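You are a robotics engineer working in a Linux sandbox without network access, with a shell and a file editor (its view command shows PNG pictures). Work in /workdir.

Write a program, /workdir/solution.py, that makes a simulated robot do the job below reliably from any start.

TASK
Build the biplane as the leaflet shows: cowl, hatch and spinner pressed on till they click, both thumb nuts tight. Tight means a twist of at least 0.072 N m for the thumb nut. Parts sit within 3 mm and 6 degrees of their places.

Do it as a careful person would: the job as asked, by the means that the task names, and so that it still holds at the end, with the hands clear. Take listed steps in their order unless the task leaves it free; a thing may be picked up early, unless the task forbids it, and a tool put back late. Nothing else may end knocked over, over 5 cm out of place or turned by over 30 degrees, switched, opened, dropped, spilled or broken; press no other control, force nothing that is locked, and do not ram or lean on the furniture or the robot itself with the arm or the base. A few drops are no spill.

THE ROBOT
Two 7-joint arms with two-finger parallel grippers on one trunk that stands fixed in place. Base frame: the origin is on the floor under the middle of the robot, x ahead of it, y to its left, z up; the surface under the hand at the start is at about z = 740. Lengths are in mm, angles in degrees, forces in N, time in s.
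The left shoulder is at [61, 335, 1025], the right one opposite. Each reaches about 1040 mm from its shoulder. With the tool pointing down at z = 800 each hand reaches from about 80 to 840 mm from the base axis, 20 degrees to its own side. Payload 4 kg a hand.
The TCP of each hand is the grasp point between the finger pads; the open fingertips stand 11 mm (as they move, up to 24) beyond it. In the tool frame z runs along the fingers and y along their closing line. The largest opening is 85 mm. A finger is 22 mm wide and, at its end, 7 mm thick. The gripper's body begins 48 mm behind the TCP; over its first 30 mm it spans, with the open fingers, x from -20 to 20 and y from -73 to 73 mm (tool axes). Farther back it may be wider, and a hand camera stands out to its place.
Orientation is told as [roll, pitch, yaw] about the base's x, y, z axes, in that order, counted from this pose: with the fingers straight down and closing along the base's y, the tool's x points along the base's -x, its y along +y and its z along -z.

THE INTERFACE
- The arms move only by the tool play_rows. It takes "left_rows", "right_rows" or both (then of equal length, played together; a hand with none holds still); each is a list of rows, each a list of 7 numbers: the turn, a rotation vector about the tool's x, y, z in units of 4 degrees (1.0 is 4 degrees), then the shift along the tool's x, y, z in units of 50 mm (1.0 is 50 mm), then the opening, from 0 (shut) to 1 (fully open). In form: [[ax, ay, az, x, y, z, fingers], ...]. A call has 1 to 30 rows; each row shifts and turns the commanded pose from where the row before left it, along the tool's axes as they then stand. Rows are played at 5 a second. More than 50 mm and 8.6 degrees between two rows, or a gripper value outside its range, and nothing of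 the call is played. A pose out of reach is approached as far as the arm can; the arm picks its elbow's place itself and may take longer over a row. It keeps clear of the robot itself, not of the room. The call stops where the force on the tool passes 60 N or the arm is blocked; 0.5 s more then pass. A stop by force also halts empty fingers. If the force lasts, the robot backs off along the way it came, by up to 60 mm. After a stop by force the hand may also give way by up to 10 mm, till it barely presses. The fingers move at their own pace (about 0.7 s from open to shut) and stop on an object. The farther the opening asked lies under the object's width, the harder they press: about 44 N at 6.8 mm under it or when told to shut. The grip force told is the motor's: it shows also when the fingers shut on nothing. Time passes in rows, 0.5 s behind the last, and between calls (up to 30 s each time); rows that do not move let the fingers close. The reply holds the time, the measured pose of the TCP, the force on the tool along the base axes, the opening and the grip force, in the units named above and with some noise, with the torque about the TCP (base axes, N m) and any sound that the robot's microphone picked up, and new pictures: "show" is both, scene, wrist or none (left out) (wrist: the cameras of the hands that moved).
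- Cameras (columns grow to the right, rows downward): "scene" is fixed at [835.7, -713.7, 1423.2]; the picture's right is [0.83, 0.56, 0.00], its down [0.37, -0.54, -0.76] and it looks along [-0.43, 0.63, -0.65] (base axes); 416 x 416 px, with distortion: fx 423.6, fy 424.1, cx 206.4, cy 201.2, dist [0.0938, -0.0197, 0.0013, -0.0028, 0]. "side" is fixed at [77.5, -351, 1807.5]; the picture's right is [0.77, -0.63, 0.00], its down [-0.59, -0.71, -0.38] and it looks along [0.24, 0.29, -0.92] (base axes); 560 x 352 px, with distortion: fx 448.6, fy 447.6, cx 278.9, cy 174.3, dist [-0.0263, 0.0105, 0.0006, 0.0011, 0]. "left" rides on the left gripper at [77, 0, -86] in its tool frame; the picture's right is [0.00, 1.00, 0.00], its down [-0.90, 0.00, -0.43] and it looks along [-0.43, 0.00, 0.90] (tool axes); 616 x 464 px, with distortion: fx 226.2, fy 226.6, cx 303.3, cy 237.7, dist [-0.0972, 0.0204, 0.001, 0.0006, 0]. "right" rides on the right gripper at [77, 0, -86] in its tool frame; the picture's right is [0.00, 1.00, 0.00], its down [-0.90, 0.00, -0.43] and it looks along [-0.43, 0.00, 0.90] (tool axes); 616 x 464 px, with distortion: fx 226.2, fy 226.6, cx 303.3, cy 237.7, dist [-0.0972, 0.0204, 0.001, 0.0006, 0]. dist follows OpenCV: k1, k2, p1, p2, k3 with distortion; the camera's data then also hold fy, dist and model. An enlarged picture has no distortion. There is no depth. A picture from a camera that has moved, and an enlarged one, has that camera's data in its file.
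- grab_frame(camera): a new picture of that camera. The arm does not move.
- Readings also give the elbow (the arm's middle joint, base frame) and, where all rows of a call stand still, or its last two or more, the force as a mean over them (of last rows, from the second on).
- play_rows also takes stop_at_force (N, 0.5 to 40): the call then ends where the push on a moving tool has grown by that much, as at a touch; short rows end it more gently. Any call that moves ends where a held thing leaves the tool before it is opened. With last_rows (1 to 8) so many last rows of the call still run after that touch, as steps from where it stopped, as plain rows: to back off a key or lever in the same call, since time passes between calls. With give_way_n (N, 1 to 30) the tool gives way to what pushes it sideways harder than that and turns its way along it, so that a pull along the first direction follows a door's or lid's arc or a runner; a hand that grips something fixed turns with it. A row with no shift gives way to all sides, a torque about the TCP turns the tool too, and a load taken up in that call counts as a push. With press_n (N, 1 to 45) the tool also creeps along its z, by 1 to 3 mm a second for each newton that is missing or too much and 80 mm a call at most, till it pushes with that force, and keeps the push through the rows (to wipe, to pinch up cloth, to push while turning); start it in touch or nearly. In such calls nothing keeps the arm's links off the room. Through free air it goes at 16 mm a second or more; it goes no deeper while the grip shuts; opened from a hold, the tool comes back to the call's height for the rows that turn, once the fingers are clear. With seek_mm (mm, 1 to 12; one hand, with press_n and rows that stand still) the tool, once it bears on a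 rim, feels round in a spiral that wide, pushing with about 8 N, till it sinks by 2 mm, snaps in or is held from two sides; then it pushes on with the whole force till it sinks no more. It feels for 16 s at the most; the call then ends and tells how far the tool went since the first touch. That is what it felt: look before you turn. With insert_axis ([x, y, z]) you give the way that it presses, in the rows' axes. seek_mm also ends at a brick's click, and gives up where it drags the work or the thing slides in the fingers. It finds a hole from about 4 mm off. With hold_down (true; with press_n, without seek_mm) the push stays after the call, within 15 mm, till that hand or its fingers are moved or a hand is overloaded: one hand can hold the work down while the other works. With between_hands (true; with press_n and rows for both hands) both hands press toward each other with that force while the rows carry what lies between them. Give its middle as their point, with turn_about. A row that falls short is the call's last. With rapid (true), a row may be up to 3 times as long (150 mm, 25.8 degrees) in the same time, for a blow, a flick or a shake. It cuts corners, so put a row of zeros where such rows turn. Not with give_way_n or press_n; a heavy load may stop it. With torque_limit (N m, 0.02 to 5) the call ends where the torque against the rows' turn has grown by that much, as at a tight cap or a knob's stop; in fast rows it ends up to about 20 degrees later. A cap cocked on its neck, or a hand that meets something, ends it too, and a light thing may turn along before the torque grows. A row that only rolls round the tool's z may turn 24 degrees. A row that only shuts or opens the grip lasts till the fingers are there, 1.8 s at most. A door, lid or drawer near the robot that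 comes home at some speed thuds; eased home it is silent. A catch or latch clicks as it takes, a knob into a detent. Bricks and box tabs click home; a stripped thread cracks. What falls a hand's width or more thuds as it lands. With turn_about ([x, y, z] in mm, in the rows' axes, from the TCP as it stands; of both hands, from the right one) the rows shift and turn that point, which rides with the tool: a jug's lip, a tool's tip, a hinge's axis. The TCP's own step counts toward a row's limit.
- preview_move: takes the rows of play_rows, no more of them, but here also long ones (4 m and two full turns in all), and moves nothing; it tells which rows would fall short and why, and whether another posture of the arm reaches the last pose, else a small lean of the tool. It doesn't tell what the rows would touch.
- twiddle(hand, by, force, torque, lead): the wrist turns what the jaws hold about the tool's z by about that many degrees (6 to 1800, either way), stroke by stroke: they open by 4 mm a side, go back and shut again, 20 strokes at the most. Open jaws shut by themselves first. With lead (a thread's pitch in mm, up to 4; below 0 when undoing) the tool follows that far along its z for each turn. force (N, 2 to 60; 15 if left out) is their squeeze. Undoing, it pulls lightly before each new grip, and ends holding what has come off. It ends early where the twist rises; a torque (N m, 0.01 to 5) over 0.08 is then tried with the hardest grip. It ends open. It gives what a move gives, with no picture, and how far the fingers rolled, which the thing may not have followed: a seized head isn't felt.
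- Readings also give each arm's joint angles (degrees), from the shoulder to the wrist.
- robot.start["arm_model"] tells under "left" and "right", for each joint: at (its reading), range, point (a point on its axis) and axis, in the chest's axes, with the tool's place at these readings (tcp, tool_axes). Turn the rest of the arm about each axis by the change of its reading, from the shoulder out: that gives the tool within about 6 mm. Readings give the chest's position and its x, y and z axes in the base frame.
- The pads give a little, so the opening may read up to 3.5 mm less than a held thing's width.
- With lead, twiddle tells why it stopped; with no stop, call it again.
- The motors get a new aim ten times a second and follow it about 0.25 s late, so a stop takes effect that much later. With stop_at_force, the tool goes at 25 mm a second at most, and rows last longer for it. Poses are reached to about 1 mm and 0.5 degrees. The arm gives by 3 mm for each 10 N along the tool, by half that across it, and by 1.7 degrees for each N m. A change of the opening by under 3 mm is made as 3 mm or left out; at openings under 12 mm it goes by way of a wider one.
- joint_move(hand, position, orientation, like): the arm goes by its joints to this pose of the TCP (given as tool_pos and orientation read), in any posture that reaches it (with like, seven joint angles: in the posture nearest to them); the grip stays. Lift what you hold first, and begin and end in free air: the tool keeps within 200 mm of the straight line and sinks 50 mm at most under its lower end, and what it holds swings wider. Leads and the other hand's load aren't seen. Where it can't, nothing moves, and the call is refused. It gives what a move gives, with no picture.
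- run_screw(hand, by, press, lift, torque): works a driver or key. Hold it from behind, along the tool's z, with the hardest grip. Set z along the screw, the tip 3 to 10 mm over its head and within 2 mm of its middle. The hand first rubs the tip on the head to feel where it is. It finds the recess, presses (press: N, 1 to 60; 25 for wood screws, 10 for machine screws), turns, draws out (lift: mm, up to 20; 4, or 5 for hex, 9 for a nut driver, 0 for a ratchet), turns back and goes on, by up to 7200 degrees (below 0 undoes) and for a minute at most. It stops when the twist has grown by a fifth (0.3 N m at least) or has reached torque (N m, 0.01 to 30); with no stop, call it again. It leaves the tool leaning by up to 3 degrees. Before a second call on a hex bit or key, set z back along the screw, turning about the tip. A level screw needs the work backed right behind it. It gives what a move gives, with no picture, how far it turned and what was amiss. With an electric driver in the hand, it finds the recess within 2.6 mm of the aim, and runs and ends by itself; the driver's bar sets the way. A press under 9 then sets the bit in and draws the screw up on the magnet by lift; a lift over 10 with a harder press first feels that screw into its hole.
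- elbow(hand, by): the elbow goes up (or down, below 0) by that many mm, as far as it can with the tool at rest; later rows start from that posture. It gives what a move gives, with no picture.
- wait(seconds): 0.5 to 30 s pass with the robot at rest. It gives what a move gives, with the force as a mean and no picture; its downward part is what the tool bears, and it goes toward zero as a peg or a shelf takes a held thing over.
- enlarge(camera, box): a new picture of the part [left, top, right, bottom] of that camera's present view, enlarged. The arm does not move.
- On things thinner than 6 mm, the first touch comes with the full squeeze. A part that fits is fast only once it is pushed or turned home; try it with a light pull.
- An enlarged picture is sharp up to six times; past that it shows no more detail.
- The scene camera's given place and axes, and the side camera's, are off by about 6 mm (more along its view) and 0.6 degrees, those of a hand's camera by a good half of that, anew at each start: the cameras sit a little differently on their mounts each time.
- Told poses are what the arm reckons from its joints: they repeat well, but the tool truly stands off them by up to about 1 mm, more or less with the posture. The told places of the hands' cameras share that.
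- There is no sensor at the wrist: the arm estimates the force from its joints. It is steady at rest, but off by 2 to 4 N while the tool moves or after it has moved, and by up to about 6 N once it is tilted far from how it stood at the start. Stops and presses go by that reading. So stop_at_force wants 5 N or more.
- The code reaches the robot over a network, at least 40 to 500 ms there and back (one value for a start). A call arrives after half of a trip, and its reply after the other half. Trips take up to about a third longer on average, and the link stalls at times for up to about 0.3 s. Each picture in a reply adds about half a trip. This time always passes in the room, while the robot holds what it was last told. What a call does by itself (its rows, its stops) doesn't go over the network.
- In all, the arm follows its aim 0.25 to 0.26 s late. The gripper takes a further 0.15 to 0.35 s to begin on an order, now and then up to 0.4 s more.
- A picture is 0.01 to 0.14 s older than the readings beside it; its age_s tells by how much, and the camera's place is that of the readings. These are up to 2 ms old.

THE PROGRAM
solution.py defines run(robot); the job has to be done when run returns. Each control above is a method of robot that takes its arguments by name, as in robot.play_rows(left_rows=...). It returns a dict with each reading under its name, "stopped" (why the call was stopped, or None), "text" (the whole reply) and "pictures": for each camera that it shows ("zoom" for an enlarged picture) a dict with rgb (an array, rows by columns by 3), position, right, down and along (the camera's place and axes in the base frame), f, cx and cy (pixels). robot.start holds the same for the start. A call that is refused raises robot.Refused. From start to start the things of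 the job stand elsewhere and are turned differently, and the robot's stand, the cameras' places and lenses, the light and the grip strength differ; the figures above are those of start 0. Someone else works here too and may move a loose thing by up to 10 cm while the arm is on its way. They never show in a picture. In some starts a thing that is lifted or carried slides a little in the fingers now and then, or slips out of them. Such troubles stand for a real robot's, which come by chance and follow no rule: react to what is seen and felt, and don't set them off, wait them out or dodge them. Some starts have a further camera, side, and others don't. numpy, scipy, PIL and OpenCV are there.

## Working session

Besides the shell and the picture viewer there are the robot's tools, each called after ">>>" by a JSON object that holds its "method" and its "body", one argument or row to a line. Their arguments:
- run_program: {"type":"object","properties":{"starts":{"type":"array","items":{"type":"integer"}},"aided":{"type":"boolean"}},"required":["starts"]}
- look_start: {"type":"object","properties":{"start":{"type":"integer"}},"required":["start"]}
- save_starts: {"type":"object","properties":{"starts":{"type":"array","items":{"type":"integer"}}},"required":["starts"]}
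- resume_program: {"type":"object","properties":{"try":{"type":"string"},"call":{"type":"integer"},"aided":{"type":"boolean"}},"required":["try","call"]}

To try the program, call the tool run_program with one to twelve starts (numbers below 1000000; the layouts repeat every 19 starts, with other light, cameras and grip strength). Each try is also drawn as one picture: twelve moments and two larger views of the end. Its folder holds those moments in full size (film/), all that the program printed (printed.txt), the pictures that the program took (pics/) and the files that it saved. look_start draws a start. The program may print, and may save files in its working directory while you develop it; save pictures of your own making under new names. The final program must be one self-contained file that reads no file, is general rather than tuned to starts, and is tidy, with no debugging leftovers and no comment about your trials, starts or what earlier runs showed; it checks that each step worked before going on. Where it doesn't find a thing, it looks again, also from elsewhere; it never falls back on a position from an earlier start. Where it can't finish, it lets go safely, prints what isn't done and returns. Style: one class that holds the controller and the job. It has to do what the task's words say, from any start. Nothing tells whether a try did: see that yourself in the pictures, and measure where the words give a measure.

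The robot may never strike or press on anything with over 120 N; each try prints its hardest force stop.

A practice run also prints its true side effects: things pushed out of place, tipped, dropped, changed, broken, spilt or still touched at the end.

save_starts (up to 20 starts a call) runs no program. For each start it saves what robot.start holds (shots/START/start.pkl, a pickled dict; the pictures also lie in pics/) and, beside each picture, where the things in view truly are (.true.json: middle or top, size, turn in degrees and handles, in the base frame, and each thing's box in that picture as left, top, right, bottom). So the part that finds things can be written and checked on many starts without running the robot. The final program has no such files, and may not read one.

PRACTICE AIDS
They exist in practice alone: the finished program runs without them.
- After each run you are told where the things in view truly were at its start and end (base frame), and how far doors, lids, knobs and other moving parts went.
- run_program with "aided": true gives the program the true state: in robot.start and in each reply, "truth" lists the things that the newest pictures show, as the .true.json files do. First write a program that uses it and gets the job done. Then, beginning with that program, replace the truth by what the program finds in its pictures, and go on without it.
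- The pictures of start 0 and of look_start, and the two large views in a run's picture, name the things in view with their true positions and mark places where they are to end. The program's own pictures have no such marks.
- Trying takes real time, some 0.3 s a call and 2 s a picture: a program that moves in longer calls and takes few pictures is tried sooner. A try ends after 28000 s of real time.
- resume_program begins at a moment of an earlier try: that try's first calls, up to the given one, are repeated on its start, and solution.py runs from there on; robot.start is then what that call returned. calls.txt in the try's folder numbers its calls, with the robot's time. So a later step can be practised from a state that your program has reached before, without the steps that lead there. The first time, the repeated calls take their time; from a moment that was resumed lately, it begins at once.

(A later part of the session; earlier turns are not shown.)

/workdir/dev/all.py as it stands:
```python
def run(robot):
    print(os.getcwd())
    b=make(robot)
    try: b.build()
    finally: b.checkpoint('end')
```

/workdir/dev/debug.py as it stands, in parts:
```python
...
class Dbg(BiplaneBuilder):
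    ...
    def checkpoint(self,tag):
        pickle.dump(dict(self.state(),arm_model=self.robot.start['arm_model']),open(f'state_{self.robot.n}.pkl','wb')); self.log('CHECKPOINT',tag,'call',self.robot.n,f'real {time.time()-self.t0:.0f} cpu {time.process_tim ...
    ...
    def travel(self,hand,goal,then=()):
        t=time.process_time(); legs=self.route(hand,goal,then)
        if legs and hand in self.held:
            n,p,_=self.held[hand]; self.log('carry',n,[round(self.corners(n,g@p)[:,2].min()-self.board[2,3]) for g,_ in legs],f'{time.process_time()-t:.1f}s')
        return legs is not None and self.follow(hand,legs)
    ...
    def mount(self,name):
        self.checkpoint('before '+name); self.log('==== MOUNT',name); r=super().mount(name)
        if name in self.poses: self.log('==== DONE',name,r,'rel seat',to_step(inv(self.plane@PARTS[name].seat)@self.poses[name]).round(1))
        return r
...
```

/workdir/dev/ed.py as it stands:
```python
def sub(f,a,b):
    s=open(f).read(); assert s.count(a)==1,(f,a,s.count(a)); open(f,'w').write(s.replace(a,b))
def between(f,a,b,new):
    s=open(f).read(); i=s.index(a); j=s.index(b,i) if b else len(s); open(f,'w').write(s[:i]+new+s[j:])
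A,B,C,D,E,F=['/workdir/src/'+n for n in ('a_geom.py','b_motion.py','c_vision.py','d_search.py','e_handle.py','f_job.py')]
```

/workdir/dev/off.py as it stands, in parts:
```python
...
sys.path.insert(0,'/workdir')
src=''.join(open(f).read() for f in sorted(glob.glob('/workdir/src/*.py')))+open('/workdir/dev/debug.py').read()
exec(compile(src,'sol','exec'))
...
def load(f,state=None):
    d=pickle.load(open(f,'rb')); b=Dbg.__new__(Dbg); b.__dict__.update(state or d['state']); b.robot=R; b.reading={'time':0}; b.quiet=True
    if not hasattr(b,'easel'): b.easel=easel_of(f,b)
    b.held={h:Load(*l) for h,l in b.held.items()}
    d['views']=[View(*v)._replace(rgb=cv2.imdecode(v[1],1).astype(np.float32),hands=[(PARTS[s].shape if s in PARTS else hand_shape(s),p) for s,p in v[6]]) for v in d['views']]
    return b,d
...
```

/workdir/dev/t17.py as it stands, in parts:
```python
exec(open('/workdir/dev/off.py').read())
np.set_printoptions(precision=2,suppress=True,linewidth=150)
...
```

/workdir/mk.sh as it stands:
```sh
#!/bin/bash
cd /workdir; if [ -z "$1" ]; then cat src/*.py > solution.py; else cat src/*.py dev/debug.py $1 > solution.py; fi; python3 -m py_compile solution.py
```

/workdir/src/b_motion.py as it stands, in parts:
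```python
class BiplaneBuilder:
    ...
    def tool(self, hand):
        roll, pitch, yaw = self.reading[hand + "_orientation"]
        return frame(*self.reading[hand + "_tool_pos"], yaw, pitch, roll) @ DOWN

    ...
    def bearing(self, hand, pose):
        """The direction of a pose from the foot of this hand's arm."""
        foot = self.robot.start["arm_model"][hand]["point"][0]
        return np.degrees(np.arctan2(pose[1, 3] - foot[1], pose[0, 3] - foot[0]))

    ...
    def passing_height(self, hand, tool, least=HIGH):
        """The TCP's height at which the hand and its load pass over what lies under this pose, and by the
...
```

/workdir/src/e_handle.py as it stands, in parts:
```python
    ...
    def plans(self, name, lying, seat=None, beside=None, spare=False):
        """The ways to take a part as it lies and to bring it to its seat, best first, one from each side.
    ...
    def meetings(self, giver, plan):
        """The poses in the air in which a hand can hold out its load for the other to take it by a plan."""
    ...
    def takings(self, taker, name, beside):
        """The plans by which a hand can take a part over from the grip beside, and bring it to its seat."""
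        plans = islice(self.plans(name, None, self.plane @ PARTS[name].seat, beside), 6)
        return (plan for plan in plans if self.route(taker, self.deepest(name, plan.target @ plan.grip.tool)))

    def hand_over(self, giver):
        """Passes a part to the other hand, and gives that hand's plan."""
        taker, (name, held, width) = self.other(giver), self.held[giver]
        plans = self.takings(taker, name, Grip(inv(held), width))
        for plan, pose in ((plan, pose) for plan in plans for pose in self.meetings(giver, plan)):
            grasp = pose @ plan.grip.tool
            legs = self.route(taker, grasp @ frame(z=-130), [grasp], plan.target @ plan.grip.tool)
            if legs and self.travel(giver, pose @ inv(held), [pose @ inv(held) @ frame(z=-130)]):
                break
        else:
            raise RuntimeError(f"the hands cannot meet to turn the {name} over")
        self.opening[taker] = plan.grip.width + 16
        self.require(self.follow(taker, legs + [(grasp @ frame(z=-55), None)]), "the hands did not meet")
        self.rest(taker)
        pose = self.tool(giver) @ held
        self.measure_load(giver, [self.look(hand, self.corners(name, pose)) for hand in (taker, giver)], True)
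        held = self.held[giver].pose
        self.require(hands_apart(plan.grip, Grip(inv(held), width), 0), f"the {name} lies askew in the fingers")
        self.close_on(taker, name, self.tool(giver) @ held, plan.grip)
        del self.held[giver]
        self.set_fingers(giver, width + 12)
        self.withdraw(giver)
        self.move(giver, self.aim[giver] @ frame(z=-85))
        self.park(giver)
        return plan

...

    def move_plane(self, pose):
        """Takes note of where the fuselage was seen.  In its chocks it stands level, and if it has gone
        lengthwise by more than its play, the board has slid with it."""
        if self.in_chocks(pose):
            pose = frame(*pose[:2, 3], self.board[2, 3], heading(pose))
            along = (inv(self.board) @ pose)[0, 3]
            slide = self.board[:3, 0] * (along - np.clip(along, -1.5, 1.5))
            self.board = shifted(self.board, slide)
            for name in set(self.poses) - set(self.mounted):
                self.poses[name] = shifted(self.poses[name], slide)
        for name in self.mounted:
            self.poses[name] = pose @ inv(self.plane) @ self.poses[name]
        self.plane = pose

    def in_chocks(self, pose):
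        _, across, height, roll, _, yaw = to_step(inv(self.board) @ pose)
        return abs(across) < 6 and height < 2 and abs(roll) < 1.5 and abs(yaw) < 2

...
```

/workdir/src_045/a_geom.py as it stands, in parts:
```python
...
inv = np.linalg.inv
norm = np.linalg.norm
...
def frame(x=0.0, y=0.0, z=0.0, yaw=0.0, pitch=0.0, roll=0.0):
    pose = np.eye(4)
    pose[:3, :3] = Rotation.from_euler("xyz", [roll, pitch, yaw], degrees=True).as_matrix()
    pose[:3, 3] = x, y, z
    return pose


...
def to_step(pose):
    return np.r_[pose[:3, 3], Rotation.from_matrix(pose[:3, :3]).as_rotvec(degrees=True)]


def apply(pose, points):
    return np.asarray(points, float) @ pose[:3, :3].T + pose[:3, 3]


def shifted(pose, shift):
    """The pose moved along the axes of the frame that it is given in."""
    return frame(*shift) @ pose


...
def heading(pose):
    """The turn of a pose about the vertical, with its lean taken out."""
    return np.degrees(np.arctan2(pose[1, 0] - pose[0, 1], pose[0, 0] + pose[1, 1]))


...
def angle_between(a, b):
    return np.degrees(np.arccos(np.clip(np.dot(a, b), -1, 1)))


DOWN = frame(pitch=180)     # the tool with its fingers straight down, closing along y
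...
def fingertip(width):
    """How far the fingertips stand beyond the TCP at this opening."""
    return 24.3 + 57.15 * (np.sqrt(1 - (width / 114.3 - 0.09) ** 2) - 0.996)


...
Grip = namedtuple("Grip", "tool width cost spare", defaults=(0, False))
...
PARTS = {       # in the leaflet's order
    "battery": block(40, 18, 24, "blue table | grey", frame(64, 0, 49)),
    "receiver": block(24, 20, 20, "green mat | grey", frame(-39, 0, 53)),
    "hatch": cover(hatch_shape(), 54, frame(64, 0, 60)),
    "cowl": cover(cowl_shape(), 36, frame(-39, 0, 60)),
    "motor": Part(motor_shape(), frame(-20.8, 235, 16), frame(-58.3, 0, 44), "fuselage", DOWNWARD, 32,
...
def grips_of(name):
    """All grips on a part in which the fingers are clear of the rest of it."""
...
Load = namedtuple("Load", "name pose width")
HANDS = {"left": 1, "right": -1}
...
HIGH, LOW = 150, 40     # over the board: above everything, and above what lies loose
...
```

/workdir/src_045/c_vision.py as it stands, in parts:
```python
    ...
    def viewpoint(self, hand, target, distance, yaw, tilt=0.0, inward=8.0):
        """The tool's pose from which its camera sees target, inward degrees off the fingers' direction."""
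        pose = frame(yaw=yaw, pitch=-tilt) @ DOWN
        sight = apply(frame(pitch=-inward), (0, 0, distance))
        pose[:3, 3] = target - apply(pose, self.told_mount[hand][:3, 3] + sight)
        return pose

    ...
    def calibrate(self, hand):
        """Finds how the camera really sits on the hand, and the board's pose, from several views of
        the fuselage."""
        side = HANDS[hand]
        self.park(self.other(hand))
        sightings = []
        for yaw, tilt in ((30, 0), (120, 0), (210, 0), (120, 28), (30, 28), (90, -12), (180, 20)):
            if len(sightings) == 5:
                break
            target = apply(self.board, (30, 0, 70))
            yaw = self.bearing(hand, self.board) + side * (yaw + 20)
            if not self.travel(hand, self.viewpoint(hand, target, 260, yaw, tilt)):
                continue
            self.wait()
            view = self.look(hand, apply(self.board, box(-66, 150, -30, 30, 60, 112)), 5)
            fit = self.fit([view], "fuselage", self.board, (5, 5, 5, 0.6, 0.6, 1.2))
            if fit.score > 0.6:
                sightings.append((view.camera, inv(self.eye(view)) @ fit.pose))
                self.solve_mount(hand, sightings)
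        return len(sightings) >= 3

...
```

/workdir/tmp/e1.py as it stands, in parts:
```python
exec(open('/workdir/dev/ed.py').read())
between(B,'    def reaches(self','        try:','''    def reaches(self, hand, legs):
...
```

```bash
cd /workdir && python3 - <<'EOT'
exec(open('/workdir/dev/ed.py').read())
sub(C,'''        for yaw, tilt in ((30, 0), (120, 0), (210, 0), (120, 28), (30, 28), (90, -12), (180, 20)):
            if len(sightings) == 5:
                break
            target = apply(self.board, (30, 0, 70))
            yaw = self.bearing(hand, self.board) + side * (yaw + 20)
            if not self.travel(hand, self.viewpoint(hand, target, 260, yaw, tilt)):
''','''        for yaw, tilt, inward in ((50, 0, 8), (140, 0, 8), (230, 0, 8), (310, 22, 38), (280, 8, 38), (140, 28, 8),
                                  (50, 28, 8), (110, -12, 8), (200, 20, 8)):
            if len(sightings) == 7:
                break
            target, yaw = apply(self.board, (30, 0, 70)), self.bearing(hand, self.board) + side * yaw
            if not self.travel(hand, self.viewpoint(hand, target, 247 + 1.65 * inward, yaw, tilt, inward)):
''')
between(E,'    def move_plane(self, pose):','    def in_chocks(','''    def move_plane(self, pose):
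        """Takes note of where the fuselage was seen.  In its chocks it stands level, unless a wheel has ridden
        up; and if it has gone lengthwise by more than its play, the board has slid with it."""
        if self.in_chocks(pose):
            along, _, _, roll, _, _ = to_step(inv(self.board) @ pose)
            if abs(roll) < 0.6:
                pose = frame(*pose[:2, 3], self.board[2, 3], heading(pose))
            slide = self.board[:3, 0] * (along - np.clip(along, -1.5, 1.5))
            self.board = shifted(self.board, slide)
            for name in set(self.poses) - set(self.mounted):
                self.poses[name] = shifted(self.poses[name], slide)
        for name in self.mounted:
            self.poses[name] = pose @ inv(self.plane) @ self.poses[name]
        self.plane = pose

''')
EOT
cat > dev/t18.py <<'EOT'
exec(open('/workdir/dev/off.py').read())
np.set_printoptions(precision=0,suppress=True,linewidth=150)
def g(grip): return to_step(grip.tool@frame(z=fingertip(grip.width))@inv(DOWN)).round().astype(int).tolist()
for fid,giver,gs in ((133,'right',[0,-2,-12,-69,69,69]),(139,'left',[0,-2,-12,-69,69,69]),(147,'right',[9,-2,18,0,127,127]),(152,'left',[-1,1,18,16,119,119])):
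    b,d=load(glob.glob(f'/workdir/runs/045_start191/f{fid}_*.pkl')[0]); b.tried=[]; b.poses.pop('fin',None)
    grip=min(grips_of('fin'),key=lambda k: norm(np.subtract(g(k),gs)))
    b.held={giver:Load('fin',inv(grip.tool),grip.width)}
    print(fid,giver,g(grip),grip.width)
    for p in islice(b.plans('fin',None,b.plane@PARTS['fin'].seat,grip),6):
        M=list(b.meetings(giver,p))
        print('   ',g(p.grip),'seat z',(p.target@p.grip.tool)[:3,2]*100,'x',(p.target@p.grip.tool)[:3,0]*100,'angle',round(angle_between(grip.tool[:3,2],p.grip.tool[:3,2])),len(M),[(round(m[1,3]),(m@p.grip.tool)[:3,2]*100,(m@p.grip.tool)[:3,0]*100) for m in M[:1]])
EOT
python3 dev/t18.py
```

```text
133 right [0, -2, -12, -69, 69, 69] 22
    [5, 0, 18, 0, 0, 0] seat z [   0.   -0. -100.] x [-100.    1.   -0.] angle 90 15 [(-197, array([  0., -71., -71.]), array([100.,   0.,   0.]))]
    [3, 0, 18, 0, 15, 0] seat z [-26.   0. -97.] x [-97.   1.  26.] angle 90 15 [(-197, array([  1., -71., -71.]), array([100.,  -0.,   1.]))]
    [7, 0, 18, 0, -15, 0] seat z [ 26.  -0. -97.] x [-97.   1. -26.] angle 90 15 [(-196, array([ -1., -71., -71.]), array([100.,   0.,  -1.]))]
    [2, 0, 19, 0, 30, 0] seat z [-50.   0. -87.] x [-87.   1.  50.] angle 90 14 [(-197, array([  1., -71., -71.]), array([100.,  -0.,   2.]))]
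    [9, 0, 19, 0, -30, 0] seat z [ 50.  -0. -87.] x [-87.   1. -50.] angle 90 15 [(-194, array([ -1., -71., -71.]), array([100.,   0.,  -2.]))]
    [5, 0, 18, 0, 0, 180] seat z [  -0.    0. -100.] x [100.  -1.  -0.] angle 90 15 [(-197, array([  0., -71., -71.]), array([-100.,   -0.,   -0.]))]
139 left [0, -2, -12, -69, 69, 69] 22
    [5, 0, 18, 0, 0, 0] seat z [   0.   -0. -100.] x [-100.    1.   -0.] angle 90 15 [(-171, array([  0.,  71., -71.]), array([-100.,   -0.,   -0.]))]
    [3, 0, 18, 0, 15, 0] seat z [-26.   0. -97.] x [-97.   1.  26.] angle 90 15 [(-171, array([ -1.,  71., -71.]), array([-100.,    0.,    1.]))]
    [7, 0, 18, 0, -15, 0] seat z [ 26.  -0. -97.] x [-97.   1. -26.] angle 90 14 [(-172, array([  1.,  71., -71.]), array([-100.,   -0.,   -1.]))]
    [2, 0, 19, 0, 30, 0] seat z [-50.   0. -87.] x [-87.   1.  50.] angle 90 15 [(-172, array([ -1.,  71., -71.]), array([-100.,    0.,    2.]))]
    [9, 0, 19, 0, -30, 0] seat z [ 50.  -0. -87.] x [-87.   1. -50.] angle 90 14 [(-174, array([  1.,  71., -71.]), array([-100.,   -0.,   -2.]))]
    [5, 0, 18, 0, 0, 180] seat z [  -0.    0. -100.] x [100.  -1.  -0.] angle 90 15 [(-171, array([  0.,  71., -71.]), array([100.,   0.,   0.]))]
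147 right [9, -2, 18, 0, 127, 127] 58.8
    [-3, 0, 19, 0, -30, 0] seat z [ 50.  -0. -87.] x [-87.   1. -50.] angle 90 14 [(-194, array([ -2., -71., -71.]), array([100.,  -0.,  -3.]))]
    [6, 0, 17, -69, 0, 166] seat z [ 71.  -1. -71.] x [71. -1. 71.] angle 90 15 [(-192, array([ -2., -71., -71.]), array([-100.,    0.,    3.]))]
    [-3, 0, 19, -47, 0, 174] seat z [ 50.  -0. -87.] x [87. -1. 50.] angle 90 14 [(-194, array([ -2., -71., -71.]), array([-100.,    0.,    3.]))]
    [11, 0, 17, 0, 45, 0] seat z [-71.   1. -71.] x [-71.   1.  71.] angle 90 15 [(-195, array([ -2., -71., -71.]), array([100.,   0.,  -2.]))]
152 left [-1, 1, 18, 16, 119, 119] 58.8
    [0, 0, 16, -69, 0, 166] seat z [ 71.  -1. -71.] x [71. -1. 71.] angle 101 15 [(-178, array([  2.,  77., -64.]), array([98., 12., 17.]))]
    [11, 0, 17, 0, 45, 0] seat z [-71.   1. -71.] x [-71.   1.  71.] angle 79 15 [(-173, array([  2.,  64., -77.]), array([-98., -14., -14.]))]
```

```bash
cd /workdir && python3 - <<'EOT'
exec(open('/workdir/dev/ed.py').read())
sub(E,'''        plans = self.takings(taker, name, Grip(inv(held), width))
''','''        aside = self.aim[giver].copy()      # out of the other arm's way, while its reach is tried
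        aside[:2, 3] = apply(self.board, (30, HANDS[giver] * 280, 0))[:2]
        aside[2, 3] = self.passing_height(giver, aside, LOW)
        self.travel(giver, aside)
        plans = self.takings(taker, name, Grip(inv(held), width))
''')
sub('/workdir/dev/debug.py',"self.checkpoint('before '+name); ","self.ntrouble=0; self.checkpoint('before '+name); ")
EOT
cat dev/drop.py; cat src/d_search.py | sed -n 150,266p
```

```text
class Drop(Dbg):
    todrop={}; armed=None
    def insert(self,hand,plan):
        n=self.held[hand].name
        if n in self.todrop: self.armed=self.todrop.pop(n)
        try: return super().insert(hand,plan)
        finally: self.armed=None
    def play(self,hand,rows,goal,**o):
        if self.armed is not None and hand in self.held and len(rows)>5:
            k=min(int(self.armed*len(rows)),len(rows)-2,20); self.armed=None; w=min(1,(self.held[hand].width+12)/85)
            rows=[list(r) for r in rows[:k+3]]
            for r in rows[k:]: r[6]=w
            self.note(self.robot.play_rows(**{hand+'_rows':rows+[[0]*6+[w]]*3}))
            self.log('DROPPED',self.held[hand].name,'row',k,'at',self.rel(self.tool(hand))[:3].round())
            self.note(self.robot.play_rows(**{hand+'_rows':[[0]*7]*5})); self.aim[hand]=self.tool(hand)
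            name,held,_=self.held.pop(hand); self.lost[name]=self.landing(middle_at(name,self.tool(hand)@held),DOWNWARD)
            raise RuntimeError(f'the {name} was dropped for a test')
        return super().play(hand,rows,goal,**o)
def run(robot):
    s=int(os.getcwd().split('start')[-1]); rng=np.random.default_rng(s)
    pickle.dump(robot.start['pictures'],open('wide.pkl','wb')); b=Drop(Counter(robot))
    b.todrop={n:rng.uniform(0.05,0.9) for n in PARTS if rng.random()<0.25}; b.maxtrouble=6
    try:
        b.prepare()
        for n in PARTS:
            if PARTS[n].onto in PARTS and PARTS[n].onto not in b.mounted: continue
            b.ntrouble=0
            try: ok=b.mount(n)
            except KeyError: ok=False
            if not ok: print('FAILED',n); b.log('FAILED',n); b.persist(b.recover)
        b.persist(b.clear_hands)
        print('left:',[n for n in PARTS if n not in b.mounted])
    finally: b.checkpoint('end')

        def possible(fit):
            points = apply(fit.pose, PARTS[name].shape.points)
            in_seat = norm(middle_at(name, fit.pose) - middle_at(name, self.homes(name)[-1])) < 15
            return in_seat or clearance(points, self.scene() + [(GROUND, raised(self.board, 1.5))], 0) > -4

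        def leaning(guesses):
            judged = (judge(guess, (play, play, play, 6, 6, 6), (1, 1, 1, 3, 3, 3)) for guess in guesses)
            return [Fit(fit.pose, fit.score - 0.04, fit.support * 0.92) for fit in filter(possible, judged)]

        fits = [judge(pose, (6, 6, 1, 2, 1, 4), (2, 2, 1, 2, 1, 2)) for pose in self.homes_at(name, spot)]
        sights = [sight for sight in sights if self.shows(*sight, spot, size)]
        if best().score > 0.9 or not sights:
            return best()
        yaws = np.array([frame(yaw=yaw)[:3, :3] for yaw in range(0, 360, 6)])
        resting = [yaws @ posture[:3, :3] for posture in postures(name)]
        for reach in (size / 2 + 15, size / 2):
            spot = middle_at(name, self.matches(sights, name, np.concatenate(resting)[::2], spot, reach)[0])
        for turns in resting:
            for guess in self.distinct(name, self.matches(sights, name, turns, spot, size / 4), 4):
                afloat = self.corners(name, guess)[:, 2].min() - self.ground(middle_at(name, guess))
                fits += filter(possible, [judge(raised(guess, -afloat), (play, play, 0.5, 0.6, 0.6, 5))])
        for turns in resting + [Rotation.random(120, 0).as_matrix()] if best().score < 0.8 else ():
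            for count, spread in ((14, 22), (30, 7), (30, 3)):
                jolts = np.random.default_rng(0).normal(0, spread, (count, len(turns), 3))
                turns = Rotation.from_rotvec(jolts.reshape(-1, 3), True).as_matrix() @ np.tile(turns, (count, 1, 1))
                guesses = self.distinct(name, self.matches(sights, name, turns, spot, size / 3), 5)
                turns = np.array(guesses)[:, :3, :3]
            fits += leaning(guesses)
        if is_flat(name) and best().score > 0.5:
            middle = frame(*middle_of(name))
            flips = (np.diag(signs) for signs in ((1, 1, 1, 1), (1, -1, -1, 1), (-1, 1, -1, 1), (-1, -1, 1, 1)))
            fits += leaning([best().pose @ middle @ flip @ inv(middle) for flip in flips])
        if name == "upper wing":
            fits = [fit for fit in fits if self.lettered(views, fit.pose) == (fit.pose[2, 2] > 0)]
        return best()

    def lettered(self, views, pose):
        """Whether the upper wing shows its lettering, by which alone its top differs from its underside."""
        shares = [0.0]
        for view in views:
            rgb, seen = self.plan_view(view, pose @ frame(z=4), np.arange(-6, 17), np.r_[-90:-35, 35:90])
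            redness = np.log((rgb[seen, 0] + 4) / (rgb[seen, 1] + 4))
            shares += [np.ptp(np.percentile(redness, (30, 90)))] if seen.any() else []
        return max(shares) > 0.06

    def shows(self, view, evidence, spot, size):
        """Whether there is evidence enough near a spot for a part of this size."""
        per_mm = view.lens[0] / norm(spot - view.camera[:3, 3])
        rows, columns = np.nonzero(cv2.blur(evidence, (3, 3)) > 0.5)
        near = norm(np.c_[columns, rows] - self.project(view, spot), axis=1) < (size / 2 + 15) * per_mm
        return near.sum() > (0.12 * size * per_mm) ** 2

    def look_round(self, spot, size):
        """Pictures of a spot from one side after another."""
        used = []
        for hand, turn in product(self.nearer_hands(spot), (0, 90, 180, 45, 135, -45, 225, -90)):
            yaw = self.bearing(hand, frame(*spot)) + HANDS[hand] * (turn + 20)
            tool = self.viewpoint(hand, spot, max(305, 1.2 * size), yaw, 0, 26)
            blind = hidden(spot[None] + (0, 0, 4), self.planned_view(hand, tool).camera[:3, 3], self.scene()[:2])
            if (all(abs(wrap(yaw - each)) > 60 for each in used) and not blind[0]
                    and clearance(apply(tool, hand_points(FULL_OPENING)), self.scene()) >= 20):
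                self.park(self.other(hand))
                self.opening[hand] = FULL_OPENING
                if self.travel(hand, tool):
                    self.wait()
                    used.append(yaw)
                    yield self.look(hand, [spot], 0.4 * size + 16)

    def examine(self, name, spot):
        """Looks at a spot till two sides show something like a part there, and takes note of it if it is one."""
        sights, size = [], size_of(name)
        for count, view in enumerate(self.look_round(spot, size), 1):
            sight = view, self.evidence(view, name)
            if self.homes_at(name, spot) or self.shows(*sight, spot, size):
                sights.append(sight)
            if len(sights) == 2 or count == 2 + 2 * len(sights):
                break
        fit = self.recognise(sights, name, spot) if sights else Fit(None)
        if fit.score >= GOOD_FIT + 0.05:
            self.poses[name] = settled(name, fit.pose)
        return name in self.poses

    def lose(self, name):
        self.lost[name] = middle_at(name, self.poses.pop(name))

    def missing(self):
        return [name for name in PARTS if name not in self.poses]

    def search(self, wanted):
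        """Unless a part's place is known: looks where it was, and over the board, till those of all parts are."""
        for name in self.missing():
            if name in self.lost:
                self.examine(name, self.lost.pop(name))
        if wanted in self.poses:
            return True
        tried = []
        lookouts = (30, 210, 0), (20, 230, 180), (30, 60, 60), (30, 330, 270)
        for (x, y, yaw), hand in product(lookouts, ("right", "left")):
            if not self.missing():
                break
            side = HANDS[hand]
            self.park(self.other(hand))
            self.opening[hand] = FULL_OPENING
            if not self.travel(hand, self.viewpoint(hand, apply(self.board, (x, side * y, 0)), 400, side * yaw)):
                continue
            self.wait()
            view = self.look(hand)
            self.find_easel(view)
            for name in self.missing():
                for spot in self.candidates(view, name)[:3]:
                    if sum(name == each and norm(spot - place) < 15 for each, place in tried) < 2:
                        if self.examine(name, spot):
                            break
                        tried.append((name, spot))
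        spots = {tuple(middle_at(wanted, pose).round()) for pose in self.homes(wanted)}
        return wanted in self.poses or any(self.examine(wanted, np.array(spot)) for spot in spots)
```

```bash
cd /workdir && ./mk.sh dev/all.py && rm -rf src_051 && cp -r src src_051 && awk 'length>120{print FILENAME": "FNR}' src/*.py; python3 -m pyflakes solution.py 2>/dev/null | head
```

```text
(no output)
```

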